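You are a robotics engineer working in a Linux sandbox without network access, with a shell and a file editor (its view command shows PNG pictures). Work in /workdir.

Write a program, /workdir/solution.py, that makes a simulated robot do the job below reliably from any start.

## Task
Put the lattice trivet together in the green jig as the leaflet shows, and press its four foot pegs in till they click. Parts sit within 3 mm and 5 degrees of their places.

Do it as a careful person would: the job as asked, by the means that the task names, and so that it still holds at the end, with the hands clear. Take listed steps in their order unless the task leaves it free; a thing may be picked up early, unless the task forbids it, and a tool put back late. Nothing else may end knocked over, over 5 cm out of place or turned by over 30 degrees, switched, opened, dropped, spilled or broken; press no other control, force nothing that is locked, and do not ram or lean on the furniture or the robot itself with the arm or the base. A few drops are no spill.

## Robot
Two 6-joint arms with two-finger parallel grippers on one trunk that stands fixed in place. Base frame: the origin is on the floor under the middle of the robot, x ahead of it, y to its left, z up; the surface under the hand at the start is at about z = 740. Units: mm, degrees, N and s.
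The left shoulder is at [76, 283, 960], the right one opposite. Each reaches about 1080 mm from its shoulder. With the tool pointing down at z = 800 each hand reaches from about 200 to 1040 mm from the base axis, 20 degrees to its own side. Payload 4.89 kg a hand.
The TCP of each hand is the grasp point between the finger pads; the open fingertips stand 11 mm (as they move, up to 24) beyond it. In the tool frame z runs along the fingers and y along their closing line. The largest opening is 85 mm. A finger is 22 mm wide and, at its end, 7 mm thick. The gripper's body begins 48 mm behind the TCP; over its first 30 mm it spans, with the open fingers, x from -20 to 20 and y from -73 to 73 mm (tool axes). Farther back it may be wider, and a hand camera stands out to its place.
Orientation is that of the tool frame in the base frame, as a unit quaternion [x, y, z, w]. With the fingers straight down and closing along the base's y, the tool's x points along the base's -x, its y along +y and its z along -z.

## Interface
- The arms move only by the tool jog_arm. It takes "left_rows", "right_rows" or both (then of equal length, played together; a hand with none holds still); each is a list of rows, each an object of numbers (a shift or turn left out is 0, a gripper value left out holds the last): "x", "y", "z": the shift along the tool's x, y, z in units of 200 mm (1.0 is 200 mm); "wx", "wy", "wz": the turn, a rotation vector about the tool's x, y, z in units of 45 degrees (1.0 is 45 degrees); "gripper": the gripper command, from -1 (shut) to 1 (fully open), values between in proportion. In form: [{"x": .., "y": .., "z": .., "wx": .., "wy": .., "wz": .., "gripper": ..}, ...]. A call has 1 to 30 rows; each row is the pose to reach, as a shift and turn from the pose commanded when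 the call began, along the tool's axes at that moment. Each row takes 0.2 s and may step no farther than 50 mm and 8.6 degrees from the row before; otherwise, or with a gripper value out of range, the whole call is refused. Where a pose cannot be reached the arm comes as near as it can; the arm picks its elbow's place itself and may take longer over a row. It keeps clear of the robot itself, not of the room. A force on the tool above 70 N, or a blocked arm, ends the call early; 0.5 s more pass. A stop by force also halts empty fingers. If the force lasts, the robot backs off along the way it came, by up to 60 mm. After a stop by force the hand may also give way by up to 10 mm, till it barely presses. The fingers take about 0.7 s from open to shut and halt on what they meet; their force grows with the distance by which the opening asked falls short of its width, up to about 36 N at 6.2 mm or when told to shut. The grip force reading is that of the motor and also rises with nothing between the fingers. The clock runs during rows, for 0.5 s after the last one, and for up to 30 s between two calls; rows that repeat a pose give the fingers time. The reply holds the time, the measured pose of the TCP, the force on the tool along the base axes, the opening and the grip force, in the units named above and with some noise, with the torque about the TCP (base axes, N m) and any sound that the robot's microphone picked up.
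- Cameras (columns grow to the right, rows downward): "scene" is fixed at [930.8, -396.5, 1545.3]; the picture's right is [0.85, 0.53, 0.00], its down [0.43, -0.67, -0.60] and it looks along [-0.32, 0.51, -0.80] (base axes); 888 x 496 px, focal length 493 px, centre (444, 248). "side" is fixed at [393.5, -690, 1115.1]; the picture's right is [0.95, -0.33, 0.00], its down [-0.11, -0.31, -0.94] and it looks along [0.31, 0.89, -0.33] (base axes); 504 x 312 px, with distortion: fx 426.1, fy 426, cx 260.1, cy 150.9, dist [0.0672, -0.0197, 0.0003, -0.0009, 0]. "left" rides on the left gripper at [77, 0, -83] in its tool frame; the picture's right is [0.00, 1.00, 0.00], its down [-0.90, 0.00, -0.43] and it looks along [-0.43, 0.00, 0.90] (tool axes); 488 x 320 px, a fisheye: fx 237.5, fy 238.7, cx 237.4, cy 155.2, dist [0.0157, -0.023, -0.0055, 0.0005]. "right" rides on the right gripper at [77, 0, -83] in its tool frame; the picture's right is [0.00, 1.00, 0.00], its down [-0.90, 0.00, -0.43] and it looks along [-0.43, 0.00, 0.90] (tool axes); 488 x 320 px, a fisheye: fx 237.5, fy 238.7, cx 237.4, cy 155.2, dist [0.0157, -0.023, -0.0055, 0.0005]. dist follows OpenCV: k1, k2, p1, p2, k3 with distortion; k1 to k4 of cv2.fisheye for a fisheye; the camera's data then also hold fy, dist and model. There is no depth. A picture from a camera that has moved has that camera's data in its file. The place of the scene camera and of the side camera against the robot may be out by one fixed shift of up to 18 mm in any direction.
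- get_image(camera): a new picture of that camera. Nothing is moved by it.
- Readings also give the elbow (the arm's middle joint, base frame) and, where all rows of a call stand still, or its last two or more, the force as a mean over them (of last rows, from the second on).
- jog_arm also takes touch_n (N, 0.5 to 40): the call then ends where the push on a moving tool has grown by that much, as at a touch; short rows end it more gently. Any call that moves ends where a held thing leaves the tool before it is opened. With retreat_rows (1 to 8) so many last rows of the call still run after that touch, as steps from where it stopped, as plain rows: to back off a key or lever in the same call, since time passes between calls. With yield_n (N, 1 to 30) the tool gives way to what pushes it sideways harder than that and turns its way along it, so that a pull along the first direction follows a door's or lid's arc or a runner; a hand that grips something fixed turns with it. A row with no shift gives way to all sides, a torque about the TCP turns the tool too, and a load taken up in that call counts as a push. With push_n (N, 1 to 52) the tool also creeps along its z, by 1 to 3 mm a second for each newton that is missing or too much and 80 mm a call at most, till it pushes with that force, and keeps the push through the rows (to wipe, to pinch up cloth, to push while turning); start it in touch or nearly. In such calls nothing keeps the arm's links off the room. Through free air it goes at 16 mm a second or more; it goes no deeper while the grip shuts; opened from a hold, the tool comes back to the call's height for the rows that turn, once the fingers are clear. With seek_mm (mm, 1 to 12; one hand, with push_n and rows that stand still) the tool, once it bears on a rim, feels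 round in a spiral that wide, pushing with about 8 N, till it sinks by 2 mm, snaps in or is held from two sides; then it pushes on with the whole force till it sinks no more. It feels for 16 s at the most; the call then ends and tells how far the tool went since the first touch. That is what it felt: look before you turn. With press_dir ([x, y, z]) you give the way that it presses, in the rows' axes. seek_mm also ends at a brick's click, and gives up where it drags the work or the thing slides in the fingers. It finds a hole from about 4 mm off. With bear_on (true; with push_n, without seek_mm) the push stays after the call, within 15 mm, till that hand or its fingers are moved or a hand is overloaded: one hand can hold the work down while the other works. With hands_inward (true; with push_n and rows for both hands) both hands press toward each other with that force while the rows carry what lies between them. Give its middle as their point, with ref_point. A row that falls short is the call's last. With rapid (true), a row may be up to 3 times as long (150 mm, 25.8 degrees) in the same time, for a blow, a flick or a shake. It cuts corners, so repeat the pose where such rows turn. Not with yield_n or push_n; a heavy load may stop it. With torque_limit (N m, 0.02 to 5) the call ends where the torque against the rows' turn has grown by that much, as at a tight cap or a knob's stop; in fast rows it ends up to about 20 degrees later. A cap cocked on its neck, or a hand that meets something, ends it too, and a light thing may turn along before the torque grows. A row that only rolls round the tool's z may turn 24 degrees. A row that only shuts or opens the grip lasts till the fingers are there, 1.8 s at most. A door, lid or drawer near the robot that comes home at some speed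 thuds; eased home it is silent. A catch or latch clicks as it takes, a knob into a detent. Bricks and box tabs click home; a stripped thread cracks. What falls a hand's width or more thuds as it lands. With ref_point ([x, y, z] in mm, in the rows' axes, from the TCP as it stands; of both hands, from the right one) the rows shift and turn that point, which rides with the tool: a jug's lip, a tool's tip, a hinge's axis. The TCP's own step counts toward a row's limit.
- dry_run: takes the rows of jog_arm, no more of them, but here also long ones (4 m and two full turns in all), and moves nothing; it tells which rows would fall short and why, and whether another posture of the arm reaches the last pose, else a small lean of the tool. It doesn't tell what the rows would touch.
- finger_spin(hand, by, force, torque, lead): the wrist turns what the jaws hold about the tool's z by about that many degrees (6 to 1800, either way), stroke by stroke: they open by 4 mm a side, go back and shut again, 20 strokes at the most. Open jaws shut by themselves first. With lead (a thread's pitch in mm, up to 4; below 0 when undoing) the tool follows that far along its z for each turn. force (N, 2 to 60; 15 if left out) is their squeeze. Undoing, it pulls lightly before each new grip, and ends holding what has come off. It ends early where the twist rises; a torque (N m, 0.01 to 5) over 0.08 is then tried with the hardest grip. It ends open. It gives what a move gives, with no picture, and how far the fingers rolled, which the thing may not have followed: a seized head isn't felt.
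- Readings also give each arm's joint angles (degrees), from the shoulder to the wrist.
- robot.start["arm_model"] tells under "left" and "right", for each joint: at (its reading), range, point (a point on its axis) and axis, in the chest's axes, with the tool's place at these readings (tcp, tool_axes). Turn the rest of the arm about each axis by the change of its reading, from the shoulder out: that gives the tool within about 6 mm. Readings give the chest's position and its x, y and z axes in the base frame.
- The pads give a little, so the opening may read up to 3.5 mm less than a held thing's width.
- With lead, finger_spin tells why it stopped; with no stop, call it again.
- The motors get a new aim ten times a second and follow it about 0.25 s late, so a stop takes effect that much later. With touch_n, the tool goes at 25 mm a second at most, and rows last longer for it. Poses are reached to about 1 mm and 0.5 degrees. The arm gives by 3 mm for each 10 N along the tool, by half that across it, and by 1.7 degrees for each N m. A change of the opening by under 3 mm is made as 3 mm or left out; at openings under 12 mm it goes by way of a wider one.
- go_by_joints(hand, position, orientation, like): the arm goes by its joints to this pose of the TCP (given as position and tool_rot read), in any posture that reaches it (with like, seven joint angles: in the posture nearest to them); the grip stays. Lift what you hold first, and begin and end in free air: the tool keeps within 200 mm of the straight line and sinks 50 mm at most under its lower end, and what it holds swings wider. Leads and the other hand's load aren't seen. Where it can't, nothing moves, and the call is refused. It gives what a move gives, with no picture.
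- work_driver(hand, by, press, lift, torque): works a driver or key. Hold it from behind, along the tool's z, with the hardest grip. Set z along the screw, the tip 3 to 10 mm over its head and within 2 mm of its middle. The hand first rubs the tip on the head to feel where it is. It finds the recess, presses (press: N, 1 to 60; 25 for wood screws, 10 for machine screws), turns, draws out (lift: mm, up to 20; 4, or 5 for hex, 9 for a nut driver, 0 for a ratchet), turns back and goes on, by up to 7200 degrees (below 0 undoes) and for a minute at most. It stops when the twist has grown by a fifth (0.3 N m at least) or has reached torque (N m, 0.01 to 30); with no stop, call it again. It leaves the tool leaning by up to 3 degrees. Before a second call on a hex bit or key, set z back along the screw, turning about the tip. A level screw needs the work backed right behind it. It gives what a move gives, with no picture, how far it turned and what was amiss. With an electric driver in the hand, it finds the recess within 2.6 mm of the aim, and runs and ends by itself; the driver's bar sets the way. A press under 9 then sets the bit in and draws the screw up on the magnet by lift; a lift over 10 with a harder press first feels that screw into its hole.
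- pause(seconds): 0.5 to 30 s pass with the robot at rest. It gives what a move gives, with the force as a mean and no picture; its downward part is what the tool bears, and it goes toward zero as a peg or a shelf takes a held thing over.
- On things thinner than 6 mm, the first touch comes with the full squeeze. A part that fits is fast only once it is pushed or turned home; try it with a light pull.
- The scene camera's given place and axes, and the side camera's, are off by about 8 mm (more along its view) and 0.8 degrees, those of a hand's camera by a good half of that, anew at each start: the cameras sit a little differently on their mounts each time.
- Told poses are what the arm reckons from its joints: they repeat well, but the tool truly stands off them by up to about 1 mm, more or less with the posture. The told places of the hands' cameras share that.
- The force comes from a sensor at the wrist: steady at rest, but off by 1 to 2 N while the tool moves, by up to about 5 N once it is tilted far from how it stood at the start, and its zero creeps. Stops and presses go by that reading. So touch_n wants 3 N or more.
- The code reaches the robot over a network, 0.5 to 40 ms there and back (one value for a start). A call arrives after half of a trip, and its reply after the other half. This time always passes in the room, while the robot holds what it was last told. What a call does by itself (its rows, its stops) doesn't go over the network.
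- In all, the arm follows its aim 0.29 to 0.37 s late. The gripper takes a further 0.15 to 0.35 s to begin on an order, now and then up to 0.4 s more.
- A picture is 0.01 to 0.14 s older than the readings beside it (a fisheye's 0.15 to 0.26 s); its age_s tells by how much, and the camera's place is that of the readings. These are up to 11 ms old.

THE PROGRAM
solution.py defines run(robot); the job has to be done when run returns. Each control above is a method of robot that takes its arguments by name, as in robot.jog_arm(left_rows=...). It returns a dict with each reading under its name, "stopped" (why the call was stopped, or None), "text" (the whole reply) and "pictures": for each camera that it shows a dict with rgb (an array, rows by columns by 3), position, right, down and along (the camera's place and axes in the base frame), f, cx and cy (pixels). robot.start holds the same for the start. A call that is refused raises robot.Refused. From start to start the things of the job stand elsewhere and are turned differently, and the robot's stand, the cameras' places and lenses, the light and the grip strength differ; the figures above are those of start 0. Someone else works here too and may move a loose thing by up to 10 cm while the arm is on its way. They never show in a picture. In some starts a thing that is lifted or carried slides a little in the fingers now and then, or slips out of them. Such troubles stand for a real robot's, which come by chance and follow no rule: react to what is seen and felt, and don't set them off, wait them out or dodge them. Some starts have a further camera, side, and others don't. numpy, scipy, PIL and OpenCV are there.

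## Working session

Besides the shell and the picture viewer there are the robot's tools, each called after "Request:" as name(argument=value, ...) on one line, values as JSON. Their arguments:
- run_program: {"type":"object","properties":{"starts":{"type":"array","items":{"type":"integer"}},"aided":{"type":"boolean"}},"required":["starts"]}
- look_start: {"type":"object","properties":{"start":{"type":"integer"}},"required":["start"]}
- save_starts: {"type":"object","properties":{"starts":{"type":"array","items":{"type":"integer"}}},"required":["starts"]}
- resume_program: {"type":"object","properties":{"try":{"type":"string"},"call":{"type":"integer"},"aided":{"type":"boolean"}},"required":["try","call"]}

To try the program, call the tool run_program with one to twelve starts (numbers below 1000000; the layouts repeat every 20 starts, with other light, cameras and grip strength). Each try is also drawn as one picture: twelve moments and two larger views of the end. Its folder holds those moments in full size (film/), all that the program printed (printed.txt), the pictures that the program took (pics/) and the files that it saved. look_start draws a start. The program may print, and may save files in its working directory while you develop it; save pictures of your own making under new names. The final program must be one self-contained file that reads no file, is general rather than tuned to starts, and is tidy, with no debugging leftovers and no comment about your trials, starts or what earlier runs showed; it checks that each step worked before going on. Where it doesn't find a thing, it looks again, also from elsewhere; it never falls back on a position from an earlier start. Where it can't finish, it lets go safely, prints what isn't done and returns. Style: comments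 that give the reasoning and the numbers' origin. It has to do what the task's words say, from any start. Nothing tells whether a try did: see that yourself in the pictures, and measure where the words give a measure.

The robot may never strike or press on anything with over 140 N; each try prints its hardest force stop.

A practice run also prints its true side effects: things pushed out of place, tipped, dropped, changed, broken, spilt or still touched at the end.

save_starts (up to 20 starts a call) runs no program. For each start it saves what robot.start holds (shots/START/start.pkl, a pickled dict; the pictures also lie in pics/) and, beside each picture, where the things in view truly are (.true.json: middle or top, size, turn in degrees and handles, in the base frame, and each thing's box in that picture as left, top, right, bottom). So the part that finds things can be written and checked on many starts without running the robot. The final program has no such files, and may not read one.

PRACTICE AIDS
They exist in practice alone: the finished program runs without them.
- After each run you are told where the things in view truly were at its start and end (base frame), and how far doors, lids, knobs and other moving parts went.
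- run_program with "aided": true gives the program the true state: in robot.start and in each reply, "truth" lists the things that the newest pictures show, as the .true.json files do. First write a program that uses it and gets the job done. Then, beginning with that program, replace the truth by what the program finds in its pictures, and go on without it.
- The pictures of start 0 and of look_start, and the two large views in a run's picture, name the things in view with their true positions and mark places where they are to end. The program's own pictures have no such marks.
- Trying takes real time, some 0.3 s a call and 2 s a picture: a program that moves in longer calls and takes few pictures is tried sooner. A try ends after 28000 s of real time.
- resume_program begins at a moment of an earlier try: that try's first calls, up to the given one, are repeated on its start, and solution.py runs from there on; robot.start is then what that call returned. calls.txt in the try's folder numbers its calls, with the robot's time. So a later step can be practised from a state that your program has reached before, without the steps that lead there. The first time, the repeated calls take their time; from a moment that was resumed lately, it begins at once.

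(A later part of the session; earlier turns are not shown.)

```bash
cd /workdir && cat src/b_vision.py; for f in dbg.py sab.py off.py t12.py t21.py x1.py build.sh ed.py log.sh show.py; do echo "--- $f"; cat dev/$f; done
```

```text
# -------------------------------------------------------------------- seeing

MASKED, NOBODY = 62, 63         # owners of a drawn pixel that are no part's index


class View:
    """One picture and the camera that took it."""

    ray_tables = {}

    def __init__(self, picture):
        self.rgb = np.asarray(picture['rgb'], np.float32)
        u, _, vt = np.linalg.svd(np.array([picture[k] for k in ('right', 'down', 'along')], float).T)
        self.pose = Pose(picture['position'], u @ vt)
        self.focal = np.array([picture['f'], picture.get('fy', picture['f'])])
        self.centre = np.array([picture['cx'], picture['cy']])
        # The lens, as a table of the picture's radius for each angle off its axis.
        k = np.r_[picture.get('dist', []), np.zeros(5)]
        self.angles = a = np.radians(np.linspace(0, 75, 1500))
        if picture.get('model') == 'fisheye':
            radii = a * np.polyval(np.r_[k[3::-1], 1], a * a)
        else:
            radii = np.tan(a) * np.polyval([k[4], k[1], k[0], 1], np.tan(a) ** 2)
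        self.radii = np.maximum.accumulate(radii)
        # Four jittered rays a pixel, so that drawn edges move by less than a pixel.
        lens = self.rgb.shape, *self.focal, *self.centre, *k
        if lens not in self.ray_tables:
            h, w = self.rgb.shape[:2]
            uv = np.dstack(np.meshgrid(np.arange(2 * w), np.arange(2 * h))) / 2 - 0.25
            uv += np.random.default_rng(0).uniform(-0.25, 0.25, uv.shape)
            self.ray_tables[lens] = self.rays(uv).astype(np.float32)
        self.fine_rays = self.ray_tables[lens]
        self.hand = []

    def project(self, points):
        q = (np.asarray(points, float) - self.pose.p) @ self.pose.R
        r = np.maximum(np.hypot(q[..., 0], q[..., 1]), 1e-9)
        radius = np.interp(np.arctan2(r, q[..., 2]), self.angles, self.radii, right=10)
        return q[..., :2] * (radius / r)[..., None] * self.focal + self.centre

    def rays(self, uv):
        m = (uv - self.centre) / self.focal
        r = np.maximum(np.linalg.norm(m, axis=-1), 1e-9)
        a = np.interp(r, self.radii, self.angles)
        return np.concatenate([m * (np.sin(a) / r)[..., None], np.cos(a)[..., None]], -1)

    def lit(self):
        """The pixels inside the lens's image circle, which is dark from 57 degrees on."""
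        return self.fine_rays[::2, ::2, 2] > np.cos(np.radians(55))

    def window(self, points, margin):
        """The part of the view round these points, or None where they are outside it."""
        uv, size = self.project(points), self.rgb.shape[1::-1]
        u0, v0 = np.clip(uv.min(0) - margin, 0, size).astype(int)
        u1, v1 = np.clip(uv.max(0) + margin, 0, size).astype(int)
        if min(u1 - u0, v1 - v0) < margin:
            return None
        cut = copy.copy(self)
        cut.rgb, cut.centre = self.rgb[v0:v1, u0:u1], self.centre - (u0, v0)
        cut.fine_rays = self.fine_rays[2 * v0:2 * v1, 2 * u0:2 * u1]
        return cut


def sample(image, uv, outside=None):
    uv = uv.astype(np.float32)
    border = cv2.BORDER_REPLICATE if outside is None else cv2.BORDER_CONSTANT
    return cv2.remap(image, uv[..., 0], uv[..., 1], cv2.INTER_LINEAR,
                     borderMode=border, borderValue=[outside or 0] * 3)


def hit(solid, eye, rays):
    """Where rays enter a solid: how far, whether at all, and through which axis's face."""
    with np.errstate(divide='ignore', invalid='ignore'):
        slabs = [(np.float32(lo - e) / d, np.float32(hi - e) / d)
                 for lo, hi, e, d in zip(solid.lo, solid.hi, eye, rays)]
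        near, far = [np.minimum(*t) for t in slabs], [np.maximum(*t) for t in slabs]
        if solid.cylinder:
            a, b = rays[0] ** 2 + rays[1] ** 2, eye[0] * rays[0] + eye[1] * rays[1]
            root = np.sqrt(b * b - a * (eye[0] ** 2 + eye[1] ** 2 - solid.hi[0] ** 2))
            near[0] = near[1] = (-b - root) / a
            far[0] = far[1] = (-b + root) / a
        t = np.maximum(np.maximum(near[0], near[1]), near[2])
        met = (t < np.minimum(np.minimum(far[0], far[1]), far[2])) & (t > 0)
    return t, met, np.where(t == near[2], 2, np.where(t == near[1], 1, 0))


def draw(view, parts):
    """The model as this view should show it; at twice the size, its depth and owners."""
    h, w = view.fine_rays.shape[:2]
    depth, owner = np.full((h, w), 2000, np.float32), np.full((h, w), NOBODY, np.int32)
    colour = np.tile(np.float32(COLOURS['board'][0]), (h, w, 1))
    for index, part in enumerate(parts + view.hand):
        camera = part.pose.inv() @ view.pose
        eye = camera.p.astype(np.float32)
        uv = view.project(part.pose([solid.points for solid in part.solids])) * 2
        starts = np.clip(uv.min(1) - 8, 0, (w, h)).astype(int)
        ends = np.clip(uv.max(1) + 8, 0, (w, h)).astype(int)
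        for solid, (u0, v0), (u1, v1) in zip(part.solids, starts, ends):
            if u0 >= u1 or v0 >= v1:
                continue
            area = np.s_[v0:v1, u0:u1]
            rays = cv2.split(cv2.transform(view.fine_rays[area], camera.R))
            t, met, axis = hit(solid, eye, rays)
            met &= t < depth[area]
            t, axis = t[met], axis[met]
            tint, side = COLOURS[solid.mask or part.stuff]
            shade = (side + (1 - side) * np.abs(part.pose.R[2]))[axis]
            for x in solid.holes:
                off = np.hypot(eye[0] + t * rays[0][met] - x, eye[1] + t * rays[1][met])
                shade[(axis == 2) & (off < HOLE)] = 0.2
            depth[area][met], colour[area][met] = t, shade[:, None] * tint
            owner[area][met] = MASKED if solid.mask else index
    return cv2.resize(colour, None, fx=0.5, fy=0.5, interpolation=cv2.INTER_AREA), depth, owner


def usable(view, owner, depth=0, distance=0):
    """Pixels in the image circle that are 4 px clear of what is masked, or well in front of it."""
    masked = np.where(owner == MASKED, depth, np.inf)[::2, ::2].astype(np.float32)
    return view.lit() & (cv2.erode(masked, np.ones((9, 9))) > distance + 15)


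def points_of(parts):
    return np.vstack([part.pose(solid.points) for part in parts for solid in part.solids])


def match_edges(view, wanted, others, reach):
    """Find the drawn edges of the wanted parts in the picture, within `reach` pixels.

    Gives the number of edge points, and for those found: the point in the room,
    the edge's normal, where it is seen, and which of its sides is the brighter.
    """
    view = view.window(points_of(wanted), reach + 14)
    if view is None:
        return 0, None
    drawn, depth, owner = draw(view, wanted + others)
    drawn = cv2.GaussianBlur(drawn, None, 0.9)              # about the lens's blur
    # An edge belongs to the nearest thing beside it. Depth and owner go into one number for that.
    nearest = cv2.erode((np.round(depth * 20) * 64 + owner).astype(np.float32), np.ones((5, 5)))
    distance, whose = np.divmod(nearest[::2, ::2].astype(np.int64), 64)
    gx, gy = cv2.Sobel(drawn, -1, 1, 0) / 8, cv2.Sobel(drawn, -1, 0, 1) / 8
    xx, yy, xy = [cv2.blur(g.sum(2), (5, 5)) for g in (gx * gx, gy * gy, gx * gy)]
    power = np.sqrt((gx * gx + gy * gy).sum(2))
    no_corner = np.hypot(xx - yy, 2 * xy) > 0.75 * (xx + yy)
    edge = (power > 6) & no_corner & usable(view, owner, depth, distance / 20) & (whose < len(wanted))
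    v, u = np.add(np.nonzero(edge[5:-5, 5:-5]), 5)
    if not len(u):
        return 0, None
    angle = np.arctan2(2 * xy[v, u], xx[v, u] - yy[v, u]) / 2
    uv, normal = np.c_[u, v].astype(float), np.c_[np.cos(angle), np.sin(angle)]
    crest = sample(power, uv[:, None] + normal[:, None] * [[-1], [0], [1]]).argmax(1) == 1
    if not crest.any():
        return 0, None
    u, v, uv, normal = u[crest], v[crest], uv[crest], normal[crest]

    def slopes(image, count):
        """The colour's slope across each edge, in half-pixel steps.

        Shadows can turn a step in brightness round, but hardly one in hue, so that counts more.
        """
        line = uv[:, None] + normal[:, None] * (np.arange(-count - 1, count + 2) / 2)[:, None]
        along = normal[:, None, ::-1] * (1, -1)
        profile = sum(sample(image, line + step * along) for step in (-1, 0, 1)) / 3
        slope, grey = profile[:, 2:] - profile[:, :-2], profile.mean(1, keepdims=True) + 1
        return slope - 0.7 * grey * (slope * grey).sum(2, keepdims=True) / (grey * grey).sum(2, keepdims=True)

    # Slide the drawn slope, dimmed to the light at that spot, along the one that is seen.
    half, steps = 6, 2 * reach
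    light = cv2.GaussianBlur(view.rgb.sum(2), None, 7) / cv2.GaussianBlur(drawn.sum(2), None, 7)
    model = slopes(drawn, half) * light[v, u, None, None].clip(0.15, 2)
    seen = np.lib.stride_tricks.sliding_window_view(slopes(view.rgb, half + steps), 2 * half + 1, 1)
    taper = np.hanning(2 * half + 3)[1:-1, None].astype(np.float32)
    overlap = np.einsum('nscw,nwc->ns', seen, model * taper)
    size = np.sqrt((model * model * taper).sum((1, 2)))[:, None] + 1e-6
    energy = np.einsum('nscw,w->ns', seen * seen, taper[:, 0])
    likeness = overlap / size / np.sqrt(energy + (0.15 * size) ** 2)
    rank = likeness * (overlap / size ** 2).clip(1e-3, 1) ** 0.25       # faint edges count less
    best, each = rank[:, 1:-1].argmax(1) + 1, np.arange(len(uv))
    before, peak, after = (rank[each, best + step] for step in (-1, 0, 1))
    fine = np.clip((before - after) / np.minimum(2 * (before - 2 * peak + after), -1e-9), -1, 1)
    found = (likeness[each, best] > 0.6) & (peak >= before) & (peak >= after)
    points = view.pose(view.rays(uv) * distance[v, u, None] / 20)
    goal = uv + normal * ((best - steps + fine) / 2)[:, None]
    # A straight edge runs along an axis of its part. A normal that is off that, as beside
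    # a crossing edge, would seem to tell where the part lies along it.
    runs = view.project(points[:, None] + wanted[0].pose.R.T) - uv[:, None]
    runs /= np.linalg.norm(runs, axis=2, keepdims=True) + 1e-9
    askew = np.einsum('nak,nk->na', runs, normal)
    axis = each, np.abs(askew).argmin(1)
    normal = normal - (askew[axis] * (np.abs(askew[axis]) < 0.3))[:, None] * runs[axis]
    brighter = np.tanh(model[:, half].sum(1) / 10)
    return len(uv), (view, points[found], normal[found], goal[found], brighter[found])


def fit(views, scene, part, sigma, reaches, riders=(), axes=None):
    """Move a part, and those riding on it, until their edges lie on the pictures'.

    `sigma` says how far it may be off now: three shifts and three turns along its
    own axes, or along `axes`. Gives the share of the edge points that end within 0.8 px.
    """
    wanted = [part, *riders]
    others = [other for other in scene if other not in wanted]
    start = part.pose if axes is None else Pose(part.pose.p, axes)
    seats = [start.inv() @ each.pose for each in wanted]
    # The seventh unknown is how far bright bleeds into dark, in pixels.
    sigma, x = np.r_[np.maximum(sigma, 1e-3), 0.3], np.zeros(7)
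    for reach in reaches:
        counts, matches = zip(*[match_edges(view, wanted, others, reach) for view in views])
        edges = [(view, start.nudged(x[:6]).inv()(points), *rest)
                 for view, points, *rest in filter(None, matches)]
        if sum(len(edge[1]) for edge in edges) < 8:
            return 0.0

        def misses(x):
            pose = start.nudged(x[:6])
            return np.concatenate([((view.project(pose(points)) - goal) * normal).sum(1) - x[6] * brighter
                                   for view, points, normal, goal, brighter in edges])

        for scale in reach / np.array([2, 4, 6, 6]):        # ever stricter with strays
            miss = misses(x)
            slope = np.array([(misses(x + step) - miss) / 0.01 for step in np.eye(7) * 0.01])
            weight = 1 / (1 + (miss / scale) ** 2) / 1.5 ** 2       # 1.5 px: neighbours err alike
            x -= np.linalg.solve(slope * weight @ slope.T + np.diag(sigma ** -2),
                                 slope @ (weight * miss) + x / sigma ** 2)
        for each, seat in zip(wanted, seats):
            each.pose = start.nudged(x[:6]) @ seat
    return float((np.abs(misses(x)) < 0.8).sum() / sum(counts))


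def looks_like(rgb, stuff):
    """From -1 (surely not) to 1, for each pixel.

    Colours are compared with the board's, as logarithms of ratios, which shadows
    change little. Each limit lies midway between the kit's materials and is
    divided by their spread.
    """
    log = np.log(cv2.GaussianBlur(rgb, None, 0.8) + 1) - np.log(np.float32(COLOURS['board'][0]))
    light = log[..., 1]
    red, blue = log[..., 0] - light, log[..., 2] - light
    tests = {'jig': ((-0.25 - red) / 0.08, (0.33 - blue) / 0.08, (light + 1.8) / 0.3),
             'walnut': ((red + 0.4 * blue - 0.06) / 0.04, (-0.4 - light) / 0.2),
             'maple': ((blue - red - 0.19) / 0.06, (red + 0.36) / 0.05, light / 0.15),
             'peg': ((0.25 * light - blue - 0.12) / 0.1, (red + 0.06 * light - 0.11) / 0.04)}[stuff]
    return np.clip(np.min(tests, axis=0), -1, 1)


def unexplained(view, scene, stuff):
    """Like `looks_like`, but 0 where the view is blocked or the model has that stuff."""
    drawn, _, owner = draw(view, scene)
    theirs = np.isin(owner[::2, ::2], [i for i, part in enumerate(scene) if part.stuff == stuff])
    known = cv2.dilate(theirs.astype(np.uint8), np.ones((5, 5))) > 0
    seen = looks_like(view.rgb, stuff)
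    return np.where(known, np.minimum(seen, 0), seen) * usable(view, owner)


def spots(views, scene, stuff, levels, middle, half, floor=None):
    """Where the views show something of that stuff and size which the model lacks.

    The views are laid onto level planes, where they agree only at the thing's own
    height, and searched with its footprint. Things look larger on lower planes, so
    with a `floor` those too low to lie on it are left out. Gives the scores (1 is a perfect
    match) and poses of its top face, best first.
    """
    size, rim, yaws, cell = {'jig': ((JIG, JIG), 20, range(-45, 45, 3), 4.0),
                             'peg': ((12, 12), 10, (0,), 2.0)}.get(
        stuff, ((LENGTH, WIDTH), 10, range(-90, 90, 3), 2.0))
    x, y = np.meshgrid(*[np.arange(m - h, m + h, cell) for m, h in zip(middle, half)])
    maps = [unexplained(view, scene, stuff).astype(np.float32) for view in views]
    span = np.ceil((np.hypot(*size) / 2 + rim) / cell)
    near = np.dstack(np.meshgrid(*[np.arange(-span, span + 1) * cell] * 2))
    best, where = np.full(x.shape, -1.0), np.zeros((*x.shape, 2))
    for z in levels:
        plane = np.dstack([x, y, np.full_like(x, z)])
        laid = [sample(m, view.project(plane), outside=0) for m, view in zip(maps, views)]
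        possible = floor is None or floor(plane) < z - 0.7 * size[1]
        plan = np.sum(laid, axis=0) / np.maximum(np.count_nonzero(laid, axis=0), 1)
        for yaw in yaws:
            beyond = (np.abs(near @ turn(z=yaw)[:2, :2]) - np.divide(size, 2)).max(2)
            inside, round_it = beyond <= 0, (beyond > 3) & (beyond <= 3 + rim)
            kernel = (2 * inside / inside.sum() - round_it / round_it.sum()) / 3
            score = cv2.filter2D(plan.astype(np.float32), -1, kernel, borderType=cv2.BORDER_CONSTANT)
            better = (score > best) & possible
            best[better], where[better] = score[better], (z, yaw)
    found = []
    while len(found) < 8 and best.max() > 0.1:
        at = np.unravel_index(best.argmax(), best.shape)
        pose = Pose((x[at], y[at], where[at][0]), turn(z=where[at][1]))
        found.append((best[at], pose))
        local = pose.inv()(np.dstack([x, y, np.zeros_like(x)]))[..., :2]
        best[(np.abs(local) < np.add(size, (0, 4)) * 0.75 + 6).all(2)] = -1
    return found


def agreement(views, scene, part):
    """How much better the pictures are explained with the part in the model than without it.

    Gives that and the part's drawn area, in square mm a view. The first is about half
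    the second where the part is there, and as far below 0 where it isn't.
    """
    others = [other for other in scene if other is not part]
    total = area = 0.0
    for view in views:
        view = view.window(points_of([part]), 14)
        if view is None:
            continue
        drawn, depth, owner = draw(view, [part] + others)
        if not np.any(owner == 0):
            continue
        weight = (usable(view, owner) * np.median(depth[owner == 0]) ** 2 / view.focal.prod()).astype(np.float32)
        seen = np.log(cv2.GaussianBlur(view.rgb, None, 0.7) + 8)
        for sign, model in ((-1, drawn), (1, draw(view, others)[0])):
            miss = seen - np.log(cv2.GaussianBlur(model, None, 1.1) + 8)
            light = miss.mean(2)
            # Shadows change the light widely and the hue a little; no pixel counts more than once.
            shadow = cv2.blur(light * weight, (61, 61)) / (cv2.blur(weight, (61, 61)) + 1e-6)
            error = ((light - shadow) / 0.5) ** 2 + (((miss - light[..., None]) / 0.2) ** 2).sum(2)
            total += sign * (weight * error / (1 + error)).sum()
        area += weight[owner[::2, ::2] == 0].sum()
    return total / len(views), area / len(views)


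def hole_contrast(views, scene, slat):
    """How much darker the slat is where its holes would be than round them, as a logarithm.

    None where no view shows those spots.
    """
    others = [other for other in scene if other is not slat]
    face = 0 if slat.stuff == 'walnut' else HEIGHT / 2      # a walnut's holes are in its notches
    ring = np.array([turn(z=a)[:, 0] for a in range(0, 360, 15)])
    discs = np.array([np.vstack([ring * r for r in radii]) for radii in ((1.5, 3), (6.2, 7.5))])
    contrasts, weights = [], []
    for view, x in itertools.product(views, LINES[[0, 3]]):
        points = slat.pose(discs + (x, 0, face))
        cut = view.window(points.reshape(-1, 3), 8)
        if cut is None:
            continue
        _, depth, owner = draw(cut, [slat] + others)
        uv, distance = cut.project(points), np.linalg.norm(points - cut.pose.p, axis=2)
        clear = (sample(usable(cut, owner).astype(np.float32), uv, outside=0) > 0.9) & (
            np.abs(sample(depth, uv * 2 + 0.5) - distance) < 2)
        if clear.mean(1).min() > 0.5:
            inner, outer = (np.log(row[ok] + 2).mean() for row, ok in zip(sample(cut.rgb.mean(2), uv), clear))
            contrasts.append(outer - inner)
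            weights.append(distance.mean() ** -4)           # near views resolve it much better
    return float(np.average(contrasts, weights=weights)) if contrasts else None


def fit_best(views, scene, part, guesses, sigma, reaches, axes=None):
    """Fit a part from each guess (a weight and a pose), keep the best, and give its support."""
    results = []
    for weight, part.pose in guesses:
        support = fit(views, scene, part, sigma, reaches, axes=axes)
        gain = max(agreement(views, scene, part)[0], 1) if len(guesses) > 1 else 1
        results.append((weight * support * gain, support, part.pose))
    _, support, part.pose = max(results, key=lambda result: result[0])
    return support
--- dbg.py


import pickle, builtins
np.set_printoptions(precision=1, suppress=True, linewidth=200)
def pack(v):
    p = dict(v.picture); p['rgb'] = cv2.imencode('.png', np.asarray(p['rgb'], np.uint8))[1]
    return dict(pic=p, pose=(v.pose.p, v.pose.R), hand=(v.hand[0].pose.p, v.hand[0].pose.R), gap=v.gap, truth=v.truth, gain=v.rgb.mean((0, 1)) / np.asarray(v.picture['rgb']).mean((0, 1)))
def say(self, part, views):
    c = [t for v in views for t in (v.truth or []) if part.stuff in t['name']]
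    me = part.pose.p - (part.pose.R[:, 2] * 8.5 if part.stuff == 'peg' else 0)
    out = '@%s tilt %.0f' % (np.round(self.jig.pose.inv()(me)), tilt_of(part.pose))
    if c:
        t = min(c, key=lambda t: np.linalg.norm(t['centre'] - me))
        out += ' err %s tt %s' % (me - t['centre'], t.get('tilt'))
    return out
Job.say = say
LOG = open('log.txt', 'w'); VIEWS = []
def print(*a):
    builtins.print(*a, file=LOG, flush=True)
    if not str(a[0]).startswith((' ', '==', 'calib')): builtins.print(*a)
_look = Job.look
def look(self):
    v = _look(self); a = self.arm
    VIEWS.append(dict(view=pack(v), side=a.side, level=getattr(a, 'level', None), load=self.parts.index(a.load) if a.load else None, held=a.load and (a.held.p, a.held.R),
                      scene=[(p.stuff, p.drilled, p.pose.p, p.pose.R, p.place and (p.place.p, p.place.R)) for p in self.scene()]))
    print('        [view %d]' % (len(VIEWS) - 1))
    return v
Job.look = look
_run = run
def run(robot):
    try: _run(robot)
    finally: pickle.dump(VIEWS, open('views.pkl', 'wb'))
--- sab.py


# ---- sabotage: drop things mid-carry
SAB = dict(rng=None, on=False, n=0, P={'walnut': 0.25, 'maple': 0.35, 'peg': 0.5}, MAX=7)
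_carry = Job.carry
def carry(self, goal):
    if SAB['rng'] is None: SAB['rng'] = np.random.default_rng(int(np.asarray(self.robot.start['pictures']['left']['rgb'], np.int64).sum()))
    SAB['on'] = SAB['n'] < SAB['MAX'] and SAB['rng'].random() < SAB['P'][self.arm.load.stuff]
    try: _carry(self, goal)
    finally: SAB['on'] = False
Job.carry = carry
_play = Arm.play
def play(self, poses, gap=None, touching=False, **options):
    if not SAB['on']: return _play(self, poses, gap, touching, **options)
    SAB['on'] = False; SAB['n'] += 1
    k = int(SAB['rng'].integers(2, max(len(poses) - 1, 3))); load = self.load
    _play(self, poses[:k])
    _play(self, (poses[k:] + poses[-1:] * 3)[:3], gap=self.gap + 6, touching=True)
    print('    SABOTAGE', load.name, k, len(poses))
    _play(self, [self.aim], gap=0, touching=True)
    if self.load:
        self.load.pose = self.pose @ self.held; self.load = None
        raise Trouble('sabotage kept hold')
Arm.play = play
--- off.py
import sys,pickle,time,glob; sys.path.insert(0,'/workdir/dev')
from sol import *
import sol
from mont import mont
np.set_printoptions(precision=2,suppress=True,linewidth=200)
def unpack(d):
    p=dict(d['pic']); p['rgb']=cv2.imdecode(p['rgb'],1); v=View(p); v.pose=Pose(*d['pose']); v.hand=[Hand(Pose(*d['hand']),d['gap'])]
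    v.rgb=v.rgb*d['gain'].astype('f4'); v.truth=d['truth']; return v
def nearest(views,word,p):
    c=[t for v in views for t in v.truth if word in t['name']]
    return min(c,key=lambda t:np.linalg.norm(np.array(t['centre'])-p)) if c else None
def u8(a): return np.clip(a,0,255).astype('u1')
def load(run):
    return pickle.load(open(glob.glob('/workdir/runs/%s*/views.pkl'%run)[0],'rb'))
def scene_of(r):
    S=[]
    for stuff,dr,p,R,pl in r['scene']:
        q=Part(stuff,Pose(p,R)); q.drilled=dr; q.place=pl and Pose(*pl); S.append(q)
    return S
def overlay(v,S,g=1.):
    d,dep,own=draw(v,S); e=cv2.Canny(u8(d),30,60)>0
    im=u8(255*(v.rgb.clip(0)/255)**g); im[e]=im[e]*.5+np.array([0,127,127]); return im
--- t12.py
from off import *
import builtins
exec(open('dbg.py').read().split('LOG =')[0].replace('precision=1','precision=1'))
sol.print=print
def job_of(r):
    j=Job.__new__(Job); S=scene_of(r); j.jig=S[0]; j.racks=[p for p in S if p.stuff=='rack']; j.parts=[p for p in S[1:] if p.stuff not in ('rack','board')]
    class A: level=r['level']
    j.arm=A; return j
def redo(R,ids,stuff,half=200):
    j=job_of(R[ids[0]]); V=[unpack(R[i]['view']) for i in ids]; floor=Floor(j.jig,j.scene()); t=time.time()
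    c=np.mean([v.pose((0,0,200)) for v in V],0)
    S=spots(V,j.scene(),stuff,j.board()+np.arange(-7,56,6.2),c[:2],(half,half),floor); print(ids,[('%.2f'%s,np.round(j.jig.pose.inv()(p.p))) for s,p in S[:3]],'%.1fs'%(time.time()-t))
    j.identify(V,stuff,S[0][1],True); print('      %.1fs'%(time.time()-t)); return j,V
if __name__=='__main__':
    R=load('010_start22')
    for i in (24,27,30,45,48,51,54): redo(R,[i,i+1,i+2],'walnut')
    R=load('010_start21')
    redo(R,[18,19,20],'walnut')
    for i in (62,65,70,73): redo(R,[i,i+1,i+2],'peg')
--- t21.py
from t12 import *
R=load('010_start22')
for i in (24,27,30,45,48,51,54): redo(R,[i,i+1,i+2],'walnut')
R=load('010_start21')
for i in (62,65,70,73): redo(R,[i,i+1,i+2],'peg')
for run,ids in (('011_start41',(58,67)),('011_start49',(52,55)),('011_start46',(47,50)),('011_start45',(56,59))):
    R=load(run)
    for i in ids: redo(R,[i,i+1,i+2],'peg')
--- x1.py


np.set_printoptions(precision=1, suppress=True, linewidth=200)
def run(robot):
    L, R = Arm(robot, 'left'), Arm(robot, 'right')
    c = np.array([560., 20, 850])
    def tool(along, roll, yaw=0): return Pose(c + (along, 0, 0), turn(x=roll) @ attitude(yaw)).nudged((0, 0, -22, 0, 0, 0))
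    for a, b in ((46, -46), (-46, 46), (0, 58), (0, -58), (0, 46), (0, -35)):
        A, B = tool(a, -45), tool(b, 45)
        print(a, b, 'reach', L.reaches(A), R.reaches(B), 'wristL', A((0, 0, -300)))
        try:
            L.go(A, gap=20, settle=2)
            R.go(B.nudged((0, 0, -50, 0, 0, 0)), gap=38, settle=2)
            print('  near', (B.nudged((0, 0, -50, 0, 0, 0)).inv() @ R.pose).vector())
            touched = R.feel(B, 8, step=4)
            print('  ', touched, (B.inv() @ R.pose).vector(), (A.inv() @ Pose(R.reply['left_position'], Rotation.from_quat(R.reply['left_tool_rot']).as_matrix())).vector(), R.reply['stopped'], R.reply['left_joint angles'], R.reply['right_joint angles'])
            print('  ', R.reply['text'][:200].replace('\n', ' '))
            R.grip(20); R.look(); L.look(); robot.get_image(camera='scene')
            R.go(B.nudged((0, 0, -60, 0, 0, 0)), gap=38)
        except Trouble as t:
            print('  trouble', t)
--- build.sh
#!/bin/bash
# build.sh            -> final solution.py
# build.sh FILE...    -> with #DBG lines and the given harness files appended
cd /workdir
if [ $# -eq 0 ]; then cat src/[a-z]_*.py | grep -v '#DBG$' > solution.py; else cat src/[a-z]_*.py "$@" > solution.py; fi
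cat src/[a-z]_*.py > dev/sol.py
python3 -m py_compile solution.py && wc -l solution.py
--- ed.py
def sub(f, *pairs):
    f='/workdir/src/'+f; s=open(f).read()
    for a,b in zip(pairs[::2],pairs[1::2]):
        if isinstance(a,tuple):
            assert s.count(a[0])==1,(f,a,s.count(a[0])); i=s.index(a[0]); j=s.index(a[1],i) if a[1] else len(s); s=s[:i]+b+s[j:]
        else:
            assert s.count(a)==1,(f,a,s.count(a)); s=s.replace(a,b)
    open(f,'w').write(s)
--- log.sh
#!/bin/bash
# log.sh RUN_START from-pattern
sed -n "/$2/,\$p" /workdir/runs/$1*/log.txt | cut -c1-${W:-190} | awk '/\[view/{v=$2; next} {print v, $0}' | sed 's/array//g; s/  */ /g; s/\[ /[/g'
--- show.py
from off import *
# show.py run:view ...
ims=[]
for a in sys.argv[1:]:
    run,i=a.split(':'); v=unpack(load(run)[int(i)]['view']); im=u8(255*(v.rgb.clip(0,255)/255)**.8).copy()
    cv2.putText(im,a,(5,15),0,.5,(0,255,255),1); ims.append(im)
while len(ims)%3: ims.append(ims[0]*0)
cv2.imwrite('/tmp/a.png',np.vstack([np.hstack(ims[k:k+3]) for k in range(0,len(ims),3)])[...,::-1])
```

```bash
cd /workdir && cp -r src /tmp/src_015 && dev/build.sh && grep -c DBG solution.py; grep -n "truth\|open(" solution.py
```

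```text
1617 solution.py
0
```

Request:
run_program(starts=[100,101,102,103,104,105,106,107,108,109])

```text
start 100: the program ran to its end; ended at 590 s after 322 calls; force stops 0; side effects: none; picture: runs/015_start100/film.png
truly, at the start (base frame, mm): drilled walnut slat middle [646.0, 315.0, 769.0], turned -88.0 degrees; drilled maple slat middle [702.0, -175.0, 769.0], turned -92.0 degrees; plain walnut slat middle [590.0, 315.0, 769.0], turned -89.0 degrees; plain maple slat middle [758.0, -175.0, 769.0], turned -91.0 degrees; plain walnut slat middle [758.0, 315.0, 769.0], turned -91.0 degrees; plain maple slat middle [646.0, -175.0, 769.0], turned -89.0 degrees; drilled walnut slat middle [702.0, 315.0, 769.0], turned -92.0 degrees; drilled maple slat middle [590.0, -175.0, 769.0], turned -88.0 degrees; foot peg middle [808.0, 145.0, 774.0], turned -90.0 degrees; foot peg middle [808.0, 95.0, 774.0], turned -90.0 degrees; foot peg middle [808.0, 45.0, 774.0], turned -90.0 degrees; foot peg middle [808.0, -5.0, 774.0], turned -90.0 degrees; trivet jig middle [653.0, 70.0, 766.0], turned -90.0 degrees; trivet kit board middle [695.0, 70.0, 757.0], turned -90.0 degrees
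truly, at the end (base frame, mm): drilled walnut slat middle [585.0, 70.0, 778.0], turned -90.0 degrees; drilled maple slat middle [654.0, 139.0, 777.0], turned -180.0 degrees; plain walnut slat middle [631.0, 70.0, 777.0], turned -90.0 degrees; plain maple slat middle [654.0, 47.0, 777.0], turned -180.0 degrees; plain walnut slat middle [677.0, 71.0, 777.0], turned -90.0 degrees; plain maple slat middle [654.0, 93.0, 777.0], turned 0.0 degrees; drilled walnut slat middle [723.0, 70.0, 778.0], turned -90.0 degrees; drilled maple slat middle [654.0, 1.0, 777.0], turned 0.0 degrees; foot peg middle [723.0, 139.0, 785.0], turned -90.0 degrees; foot peg middle [585.0, 139.0, 785.0], turned -90.0 degrees; foot peg middle [585.0, 1.0, 785.0], turned -90.0 degrees; foot peg middle [723.0, 1.0, 785.0], turned -88.0 degrees; oak drawer pull middle [405.0, -640.0, 754.0], turned 87.0 degrees; walnut candle block middle [485.0, -650.0, 754.0], turned 98.0 degrees; beech door wedge middle [570.0, -640.0, 754.0], turned 94.0 degrees; trivet jig middle [654.0, 70.0, 766.0], turned -90.0 degrees
The trivet is together and its four pegs are home.

start 101: the program ran to its end; ended at 600 s after 324 calls; force stops 0; side effects: none; picture: runs/015_start101/film.png
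truly, at the start (base frame, mm): drilled walnut slat middle [646.0, 265.0, 769.0], turned -88.0 degrees; drilled maple slat middle [702.0, -225.0, 769.0], turned -92.0 degrees; plain walnut slat middle [590.0, 265.0, 769.0], turned -89.0 degrees; plain maple slat middle [758.0, -225.0, 769.0], turned -91.0 degrees; plain walnut slat middle [758.0, 265.0, 769.0], turned -91.0 degrees; plain maple slat middle [646.0, -225.0, 769.0], turned -89.0 degrees; drilled walnut slat middle [702.0, 265.0, 769.0], turned -92.0 degrees; drilled maple slat middle [590.0, -225.0, 769.0], turned -88.0 degrees; foot peg middle [808.0, 95.0, 774.0], turned -90.0 degrees; foot peg middle [808.0, 45.0, 774.0], turned -90.0 degrees; foot peg middle [808.0, -5.0, 774.0], turned -90.0 degrees; foot peg middle [808.0, -55.0, 774.0], turned -90.0 degrees; trivet jig middle [653.0, 20.0, 766.0], turned -90.0 degrees; trivet kit board middle [695.0, 20.0, 757.0], turned -90.0 degrees
truly, at the end (base frame, mm): drilled walnut slat middle [585.0, 20.0, 778.0], turned -90.0 degrees; drilled maple slat middle [654.0, 89.0, 777.0], turned -180.0 degrees; plain walnut slat middle [631.0, 20.0, 777.0], turned -90.0 degrees; plain maple slat middle [654.0, -3.0, 777.0], turned -180.0 degrees; plain walnut slat middle [677.0, 21.0, 777.0], turned -90.0 degrees; plain maple slat middle [654.0, 43.0, 777.0], turned 0.0 degrees; drilled walnut slat middle [723.0, 20.0, 778.0], turned -90.0 degrees; drilled maple slat middle [654.0, -49.0, 777.0], turned 0.0 degrees; foot peg middle [723.0, 89.0, 785.0], turned -90.0 degrees; foot peg middle [585.0, -49.0, 785.0], turned -90.0 degrees; foot peg middle [585.0, 89.0, 785.0], turned -90.0 degrees; foot peg middle [723.0, -49.0, 785.0], turned -89.0 degrees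; oak drawer pull middle [405.0, -690.0, 754.0], turned 87.0 degrees; walnut candle block middle [485.0, -700.0, 754.0], turned 98.0 degrees; beech door wedge middle [570.0, -690.0, 754.0], turned 94.0 degrees
The trivet is together and its four pegs are home.

start 102: the program ran to its end; ended at 594 s after 324 calls; force stops 0; side effects: none; picture: runs/015_start102/film.png
truly, at the start (base frame, mm): drilled walnut slat middle [646.0, 315.0, 769.0], turned -88.0 degrees; drilled maple slat middle [702.0, -175.0, 769.0], turned -92.0 degrees; plain walnut slat middle [590.0, 315.0, 769.0], turned -89.0 degrees; plain maple slat middle [758.0, -175.0, 769.0], turned -91.0 degrees; plain walnut slat middle [758.0, 315.0, 769.0], turned -91.0 degrees; plain maple slat middle [646.0, -175.0, 769.0], turned -89.0 degrees; drilled walnut slat middle [702.0, 315.0, 769.0], turned -92.0 degrees; drilled maple slat middle [590.0, -175.0, 769.0], turned -88.0 degrees; foot peg middle [808.0, 145.0, 774.0], turned -90.0 degrees; foot peg middle [808.0, 95.0, 774.0], turned -90.0 degrees; foot peg middle [808.0, 45.0, 774.0], turned -90.0 degrees; foot peg middle [808.0, -5.0, 774.0], turned -90.0 degrees; trivet jig middle [653.0, 70.0, 766.0], turned -90.0 degrees; trivet kit board middle [695.0, 70.0, 757.0], turned -90.0 degrees; trivet leaflet middle [976.0, 46.0, 873.0], turned -89.0 degrees
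truly, at the end (base frame, mm): drilled walnut slat middle [585.0, 70.0, 778.0], turned -90.0 degrees; drilled maple slat middle [654.0, 139.0, 777.0], turned -180.0 degrees; plain walnut slat middle [631.0, 70.0, 777.0], turned -90.0 degrees; plain maple slat middle [654.0, 47.0, 777.0], turned -180.0 degrees; plain walnut slat middle [677.0, 70.0, 777.0], turned -90.0 degrees; plain maple slat middle [654.0, 93.0, 777.0], turned 0.0 degrees; drilled walnut slat middle [723.0, 70.0, 778.0], turned -90.0 degrees; drilled maple slat middle [654.0, 1.0, 777.0], turned 0.0 degrees; foot peg middle [723.0, 139.0, 785.0], turned -90.0 degrees; foot peg middle [585.0, 1.0, 785.0], turned -90.0 degrees; foot peg middle [585.0, 139.0, 785.0], turned -90.0 degrees; foot peg middle [723.0, 1.0, 785.0], turned -90.0 degrees; oak drawer pull middle [405.0, -640.0, 754.0], turned 87.0 degrees; walnut candle block middle [485.0, -650.0, 754.0], turned 98.0 degrees; beech door wedge middle [570.0, -640.0, 754.0], turned 94.0 degrees; trivet jig middle [654.0, 70.0, 766.0], turned -90.0 degrees
The trivet is together and its four pegs are home.

start 103: the program ran to its end; ended at 641 s after 340 calls; force stops 0; side effects: none; picture: runs/015_start103/film.png
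truly, at the start (base frame, mm): drilled walnut slat middle [696.0, 265.0, 769.0], turned -88.0 degrees; drilled maple slat middle [752.0, -225.0, 769.0], turned -92.0 degrees; plain walnut slat middle [640.0, 265.0, 769.0], turned -89.0 degrees; plain maple slat middle [808.0, -225.0, 769.0], turned -91.0 degrees; plain walnut slat middle [808.0, 265.0, 769.0], turned -91.0 degrees; plain maple slat middle [696.0, -225.0, 769.0], turned -89.0 degrees; drilled walnut slat middle [752.0, 265.0, 769.0], turned -92.0 degrees; drilled maple slat middle [640.0, -225.0, 769.0], turned -88.0 degrees; foot peg middle [858.0, 95.0, 774.0], turned -90.0 degrees; foot peg middle [858.0, 45.0, 774.0], turned -90.0 degrees; foot peg middle [858.0, -5.0, 774.0], turned -90.0 degrees; foot peg middle [858.0, -55.0, 774.0], turned -90.0 degrees; trivet jig middle [703.0, 20.0, 766.0], turned -90.0 degrees; trivet kit board middle [745.0, 20.0, 757.0], turned -90.0 degrees
truly, at the end (base frame, mm): drilled walnut slat middle [636.0, 21.0, 778.0], turned -90.0 degrees; drilled maple slat middle [704.0, 90.0, 777.0], turned -180.0 degrees; plain walnut slat middle [681.0, 21.0, 777.0], turned -90.0 degrees; plain maple slat middle [704.0, -2.0, 777.0], turned -180.0 degrees; plain walnut slat middle [727.0, 21.0, 777.0], turned -90.0 degrees; plain maple slat middle [704.0, 44.0, 777.0], turned 0.0 degrees; drilled walnut slat middle [773.0, 21.0, 778.0], turned -90.0 degrees; drilled maple slat middle [704.0, -48.0, 777.0], turned 0.0 degrees; foot peg middle [774.0, 90.0, 785.0], turned -90.0 degrees; foot peg middle [636.0, 90.0, 785.0], turned -90.0 degrees; foot peg middle [636.0, -48.0, 785.0], turned -93.0 degrees; foot peg middle [773.0, -48.0, 785.0], turned -91.0 degrees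; oak drawer pull middle [455.0, -690.0, 754.0], turned 87.0 degrees; walnut candle block middle [535.0, -700.0, 754.0], turned 98.0 degrees; beech door wedge middle [620.0, -690.0, 754.0], turned 94.0 degrees
the plain walnut slat is not where it was; trying again
The trivet is together and its four pegs are home.

start 104: the program ran to its end; ended at 818 s after 395 calls; force stops 0; side effects: none; picture: runs/015_start104/film.png
truly, at the start (base frame, mm): drilled walnut slat middle [596.0, 265.0, 769.0], turned -88.0 degrees; drilled maple slat middle [652.0, -225.0, 769.0], turned -92.0 degrees; plain walnut slat middle [540.0, 265.0, 769.0], turned -89.0 degrees; plain maple slat middle [708.0, -225.0, 769.0], turned -91.0 degrees; plain walnut slat middle [708.0, 265.0, 769.0], turned -91.0 degrees; plain maple slat middle [596.0, -225.0, 769.0], turned -89.0 degrees; drilled walnut slat middle [652.0, 265.0, 769.0], turned -92.0 degrees; drilled maple slat middle [540.0, -225.0, 769.0], turned -88.0 degrees; foot peg middle [758.0, 95.0, 774.0], turned -90.0 degrees; foot peg middle [758.0, 45.0, 774.0], turned -90.0 degrees; foot peg middle [758.0, -5.0, 774.0], turned -90.0 degrees; foot peg middle [758.0, -55.0, 774.0], turned -90.0 degrees; trivet jig middle [603.0, 20.0, 766.0], turned -90.0 degrees; trivet kit board middle [645.0, 20.0, 757.0], turned -90.0 degrees
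truly, at the end (base frame, mm): drilled walnut slat middle [535.0, 21.0, 778.0], turned -90.0 degrees; drilled maple slat middle [604.0, 90.0, 777.0], turned 180.0 degrees; plain walnut slat middle [581.0, 21.0, 777.0], turned -90.0 degrees; plain maple slat middle [604.0, -2.0, 777.0], turned 180.0 degrees; plain walnut slat middle [627.0, 20.0, 777.0], turned -90.0 degrees; plain maple slat middle [604.0, 44.0, 777.0], turned 0.0 degrees; drilled walnut slat middle [673.0, 21.0, 778.0], turned -90.0 degrees; drilled maple slat middle [604.0, -48.0, 777.0], turned 180.0 degrees; foot peg middle [673.0, 90.0, 785.0], turned -90.0 degrees; foot peg middle [535.0, 90.0, 785.0], turned -91.0 degrees; foot peg middle [535.0, -48.0, 785.0], turned -90.0 degrees; foot peg middle [673.0, -48.0, 785.0], turned -90.0 degrees; walnut candle block middle [435.0, -700.0, 754.0], turned 98.0 degrees; oak drawer pull middle [355.0, -690.0, 754.0], turned 87.0 degrees; beech door wedge middle [520.0, -690.0, 754.0], turned 94.0 degrees
the drilled walnut slat slipped out of the fingers; trying again
the plain walnut slat is not where it was; trying again
the drilled maple slat slipped out of the fingers; trying again
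the drilled maple slat has to be laid down and taken anew; trying again
The trivet is together and its four pegs are home.

start 105: the program ran to its end; ended at 832 s after 397 calls; force stops 0; side effects: none; picture: runs/015_start105/film.png
truly, at the start (base frame, mm): drilled walnut slat middle [646.0, 315.0, 769.0], turned -88.0 degrees; drilled maple slat middle [702.0, -175.0, 769.0], turned -92.0 degrees; plain walnut slat middle [590.0, 315.0, 769.0], turned -89.0 degrees; plain maple slat middle [758.0, -175.0, 769.0], turned -91.0 degrees; plain walnut slat middle [758.0, 315.0, 769.0], turned -91.0 degrees; plain maple slat middle [646.0, -175.0, 769.0], turned -89.0 degrees; drilled walnut slat middle [702.0, 315.0, 769.0], turned -92.0 degrees; drilled maple slat middle [590.0, -175.0, 769.0], turned -88.0 degrees; foot peg middle [808.0, 145.0, 774.0], turned -90.0 degrees; foot peg middle [808.0, 95.0, 774.0], turned -90.0 degrees; foot peg middle [808.0, 45.0, 774.0], turned -90.0 degrees; foot peg middle [808.0, -5.0, 774.0], turned -90.0 degrees; trivet jig middle [653.0, 70.0, 766.0], turned -90.0 degrees; trivet kit board middle [695.0, 70.0, 757.0], turned -90.0 degrees
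truly, at the end (base frame, mm): drilled walnut slat middle [585.0, 69.0, 778.0], turned -90.0 degrees; drilled maple slat middle [654.0, 139.0, 777.0], turned -180.0 degrees; plain walnut slat middle [631.0, 70.0, 777.0], turned -90.0 degrees; plain maple slat middle [654.0, 47.0, 777.0], turned -180.0 degrees; plain walnut slat middle [677.0, 70.0, 777.0], turned -90.0 degrees; plain maple slat middle [654.0, 93.0, 777.0], turned 0.0 degrees; drilled walnut slat middle [723.0, 70.0, 778.0], turned -90.0 degrees; drilled maple slat middle [654.0, 1.0, 777.0], turned -180.0 degrees; foot peg middle [723.0, 139.0, 785.0], turned -89.0 degrees; foot peg middle [585.0, 138.0, 785.0], turned -90.0 degrees; foot peg middle [585.0, 0.0, 785.0], turned -89.0 degrees; foot peg middle [723.0, 1.0, 785.0], turned -90.0 degrees; oak drawer pull middle [405.0, -640.0, 754.0], turned 87.0 degrees; walnut candle block middle [485.0, -650.0, 754.0], turned 98.0 degrees; beech door wedge middle [570.0, -640.0, 754.0], turned 94.0 degrees; trivet jig middle [654.0, 70.0, 766.0], turned -90.0 degrees
the plain maple slat has slid too far in the fingers; trying again
the drilled maple slat slipped out of the fingers; trying again
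the drilled maple slat has to be laid down and taken anew; trying again
The trivet is together and its four pegs are home.

start 106: the program ran to its end; ended at 590 s after 322 calls; force stops 0; side effects: none; picture: runs/015_start106/film.png
truly, at the start (base frame, mm): drilled walnut slat middle [646.0, 265.0, 769.0], turned -88.0 degrees; drilled maple slat middle [702.0, -225.0, 769.0], turned -92.0 degrees; plain walnut slat middle [590.0, 265.0, 769.0], turned -89.0 degrees; plain maple slat middle [758.0, -225.0, 769.0], turned -91.0 degrees; plain walnut slat middle [758.0, 265.0, 769.0], turned -91.0 degrees; plain maple slat middle [646.0, -225.0, 769.0], turned -89.0 degrees; drilled walnut slat middle [702.0, 265.0, 769.0], turned -92.0 degrees; drilled maple slat middle [590.0, -225.0, 769.0], turned -88.0 degrees; foot peg middle [808.0, 95.0, 774.0], turned -90.0 degrees; foot peg middle [808.0, 45.0, 774.0], turned -90.0 degrees; foot peg middle [808.0, -5.0, 774.0], turned -90.0 degrees; foot peg middle [808.0, -55.0, 774.0], turned -90.0 degrees; trivet jig middle [653.0, 20.0, 766.0], turned -90.0 degrees; trivet kit board middle [695.0, 20.0, 757.0], turned -90.0 degrees
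truly, at the end (base frame, mm): drilled walnut slat middle [585.0, 21.0, 778.0], turned -90.0 degrees; drilled maple slat middle [654.0, 90.0, 777.0], turned 180.0 degrees; plain walnut slat middle [631.0, 21.0, 777.0], turned -90.0 degrees; plain maple slat middle [654.0, -2.0, 777.0], turned 180.0 degrees; plain walnut slat middle [677.0, 21.0, 777.0], turned -90.0 degrees; plain maple slat middle [654.0, 44.0, 777.0], turned 0.0 degrees; drilled walnut slat middle [723.0, 20.0, 778.0], turned -90.0 degrees; drilled maple slat middle [654.0, -48.0, 777.0], turned 0.0 degrees; foot peg middle [723.0, 89.0, 785.0], turned -90.0 degrees; foot peg middle [585.0, 90.0, 785.0], turned -90.0 degrees; foot peg middle [585.0, -48.0, 785.0], turned -91.0 degrees; foot peg middle [723.0, -48.0, 785.0], turned -90.0 degrees; oak drawer pull middle [405.0, -690.0, 754.0], turned 87.0 degrees; walnut candle block middle [485.0, -700.0, 754.0], turned 98.0 degrees; beech door wedge middle [570.0, -690.0, 754.0], turned 94.0 degrees
The trivet is together and its four pegs are home.

start 107: the program ran to its end; ended at 635 s after 336 calls; force stops 0; side effects: none; picture: runs/015_start107/film.png
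truly, at the start (base frame, mm): drilled walnut slat middle [646.0, 265.0, 769.0], turned -88.0 degrees; drilled maple slat middle [702.0, -225.0, 769.0], turned -92.0 degrees; plain walnut slat middle [590.0, 265.0, 769.0], turned -89.0 degrees; plain maple slat middle [758.0, -225.0, 769.0], turned -91.0 degrees; plain walnut slat middle [758.0, 265.0, 769.0], turned -91.0 degrees; plain maple slat middle [646.0, -225.0, 769.0], turned -89.0 degrees; drilled walnut slat middle [702.0, 265.0, 769.0], turned -92.0 degrees; drilled maple slat middle [590.0, -225.0, 769.0], turned -88.0 degrees; foot peg middle [808.0, 95.0, 774.0], turned -90.0 degrees; foot peg middle [808.0, 45.0, 774.0], turned -90.0 degrees; foot peg middle [808.0, -5.0, 774.0], turned -90.0 degrees; foot peg middle [808.0, -55.0, 774.0], turned -90.0 degrees; trivet jig middle [653.0, 20.0, 766.0], turned -90.0 degrees; trivet kit board middle [695.0, 20.0, 757.0], turned -90.0 degrees
truly, at the end (base frame, mm): drilled walnut slat middle [583.0, 21.0, 778.0], turned -90.0 degrees; drilled maple slat middle [652.0, 90.0, 777.0], turned -180.0 degrees; plain walnut slat middle [629.0, 21.0, 777.0], turned -90.0 degrees; plain maple slat middle [653.0, -2.0, 777.0], turned -180.0 degrees; plain walnut slat middle [675.0, 21.0, 777.0], turned -90.0 degrees; plain maple slat middle [652.0, 44.0, 777.0], turned 0.0 degrees; drilled walnut slat middle [722.0, 22.0, 778.0], turned -90.0 degrees; drilled maple slat middle [653.0, -48.0, 777.0], turned 0.0 degrees; foot peg middle [721.0, 91.0, 785.0], turned -94.0 degrees; foot peg middle [583.0, 90.0, 785.0], turned -89.0 degrees; foot peg middle [584.0, -48.0, 785.0], turned -91.0 degrees; foot peg middle [722.0, -47.0, 785.0], turned -91.0 degrees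; oak drawer pull middle [405.0, -690.0, 754.0], turned 87.0 degrees; walnut candle block middle [485.0, -700.0, 754.0], turned 98.0 degrees; beech door wedge middle [570.0, -690.0, 754.0], turned 94.0 degrees
The trivet is together and its four pegs are home.

start 108: the program ran to its end; ended at 595 s after 321 calls; force stops 0; side effects: none; picture: runs/015_start108/film.png
truly, at the start (base frame, mm): drilled walnut slat middle [596.0, 315.0, 769.0], turned -88.0 degrees; drilled maple slat middle [652.0, -175.0, 769.0], turned -92.0 degrees; plain walnut slat middle [540.0, 315.0, 769.0], turned -89.0 degrees; plain maple slat middle [708.0, -175.0, 769.0], turned -91.0 degrees; plain walnut slat middle [708.0, 315.0, 769.0], turned -91.0 degrees; plain maple slat middle [596.0, -175.0, 769.0], turned -89.0 degrees; drilled walnut slat middle [652.0, 315.0, 769.0], turned -92.0 degrees; drilled maple slat middle [540.0, -175.0, 769.0], turned -88.0 degrees; foot peg middle [758.0, 145.0, 774.0], turned -90.0 degrees; foot peg middle [758.0, 95.0, 774.0], turned -90.0 degrees; foot peg middle [758.0, 45.0, 774.0], turned -90.0 degrees; foot peg middle [758.0, -5.0, 774.0], turned -90.0 degrees; trivet jig middle [603.0, 70.0, 766.0], turned -90.0 degrees; trivet kit board middle [645.0, 70.0, 757.0], turned -90.0 degrees; trivet leaflet middle [943.0, 34.0, 873.0], turned -90.0 degrees
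truly, at the end (base frame, mm): drilled walnut slat middle [535.0, 70.0, 778.0], turned -90.0 degrees; drilled maple slat middle [604.0, 139.0, 777.0], turned -180.0 degrees; plain walnut slat middle [581.0, 70.0, 777.0], turned -90.0 degrees; plain maple slat middle [604.0, 47.0, 777.0], turned -180.0 degrees; plain walnut slat middle [627.0, 71.0, 777.0], turned -90.0 degrees; plain maple slat middle [604.0, 93.0, 777.0], turned 0.0 degrees; drilled walnut slat middle [673.0, 71.0, 778.0], turned -90.0 degrees; drilled maple slat middle [604.0, 1.0, 777.0], turned 0.0 degrees; foot peg middle [673.0, 140.0, 785.0], turned -90.0 degrees; foot peg middle [536.0, 139.0, 785.0], turned -91.0 degrees; foot peg middle [535.0, 1.0, 785.0], turned -90.0 degrees; foot peg middle [673.0, 2.0, 785.0], turned -90.0 degrees; walnut candle block middle [435.0, -650.0, 754.0], turned 98.0 degrees; oak drawer pull middle [355.0, -640.0, 754.0], turned 87.0 degrees; beech door wedge middle [520.0, -640.0, 754.0], turned 94.0 degrees; trivet jig middle [604.0, 70.0, 766.0], turned -90.0 degrees
The trivet is together and its four pegs are home.

start 109: the program ran to its end; ended at 623 s after 329 calls; force stops 0; side effects: none; picture: runs/015_start109/film.png
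truly, at the start (base frame, mm): drilled walnut slat middle [646.0, 365.0, 769.0], turned -88.0 degrees; drilled maple slat middle [702.0, -125.0, 769.0], turned -92.0 degrees; plain walnut slat middle [590.0, 365.0, 769.0], turned -89.0 degrees; plain maple slat middle [758.0, -125.0, 769.0], turned -91.0 degrees; plain walnut slat middle [758.0, 365.0, 769.0], turned -91.0 degrees; plain maple slat middle [646.0, -125.0, 769.0], turned -89.0 degrees; drilled walnut slat middle [702.0, 365.0, 769.0], turned -92.0 degrees; drilled maple slat middle [590.0, -125.0, 769.0], turned -88.0 degrees; foot peg middle [808.0, 195.0, 774.0], turned -90.0 degrees; foot peg middle [808.0, 145.0, 774.0], turned -90.0 degrees; foot peg middle [808.0, 95.0, 774.0], turned -90.0 degrees; foot peg middle [808.0, 45.0, 774.0], turned -90.0 degrees; trivet jig middle [653.0, 120.0, 766.0], turned -90.0 degrees; trivet kit board middle [695.0, 120.0, 757.0], turned -90.0 degrees
truly, at the end (base frame, mm): drilled walnut slat middle [585.0, 121.0, 778.0], turned -90.0 degrees; drilled maple slat middle [654.0, 190.0, 777.0], turned 180.0 degrees; plain walnut slat middle [631.0, 121.0, 777.0], turned -90.0 degrees; plain maple slat middle [654.0, 98.0, 777.0], turned 180.0 degrees; plain walnut slat middle [677.0, 121.0, 777.0], turned -90.0 degrees; plain maple slat middle [654.0, 144.0, 777.0], turned 0.0 degrees; drilled walnut slat middle [723.0, 120.0, 778.0], turned -90.0 degrees; drilled maple slat middle [654.0, 52.0, 777.0], turned 0.0 degrees; foot peg middle [723.0, 189.0, 785.0], turned -90.0 degrees; foot peg middle [585.0, 189.0, 785.0], turned -90.0 degrees; foot peg middle [585.0, 52.0, 785.0], turned -96.0 degrees; foot peg middle [723.0, 51.0, 785.0], turned -91.0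 degrees; oak drawer pull middle [405.0, -590.0, 754.0], turned 87.0 degrees; walnut candle block middle [485.0, -600.0, 754.0], turned 98.0 degrees; beech door wedge middle [570.0, -590.0, 754.0], turned 94.0 degrees; trivet jig middle [654.0, 121.0, 766.0], turned -90.0 degrees
The trivet is together and its four pegs are home.
```

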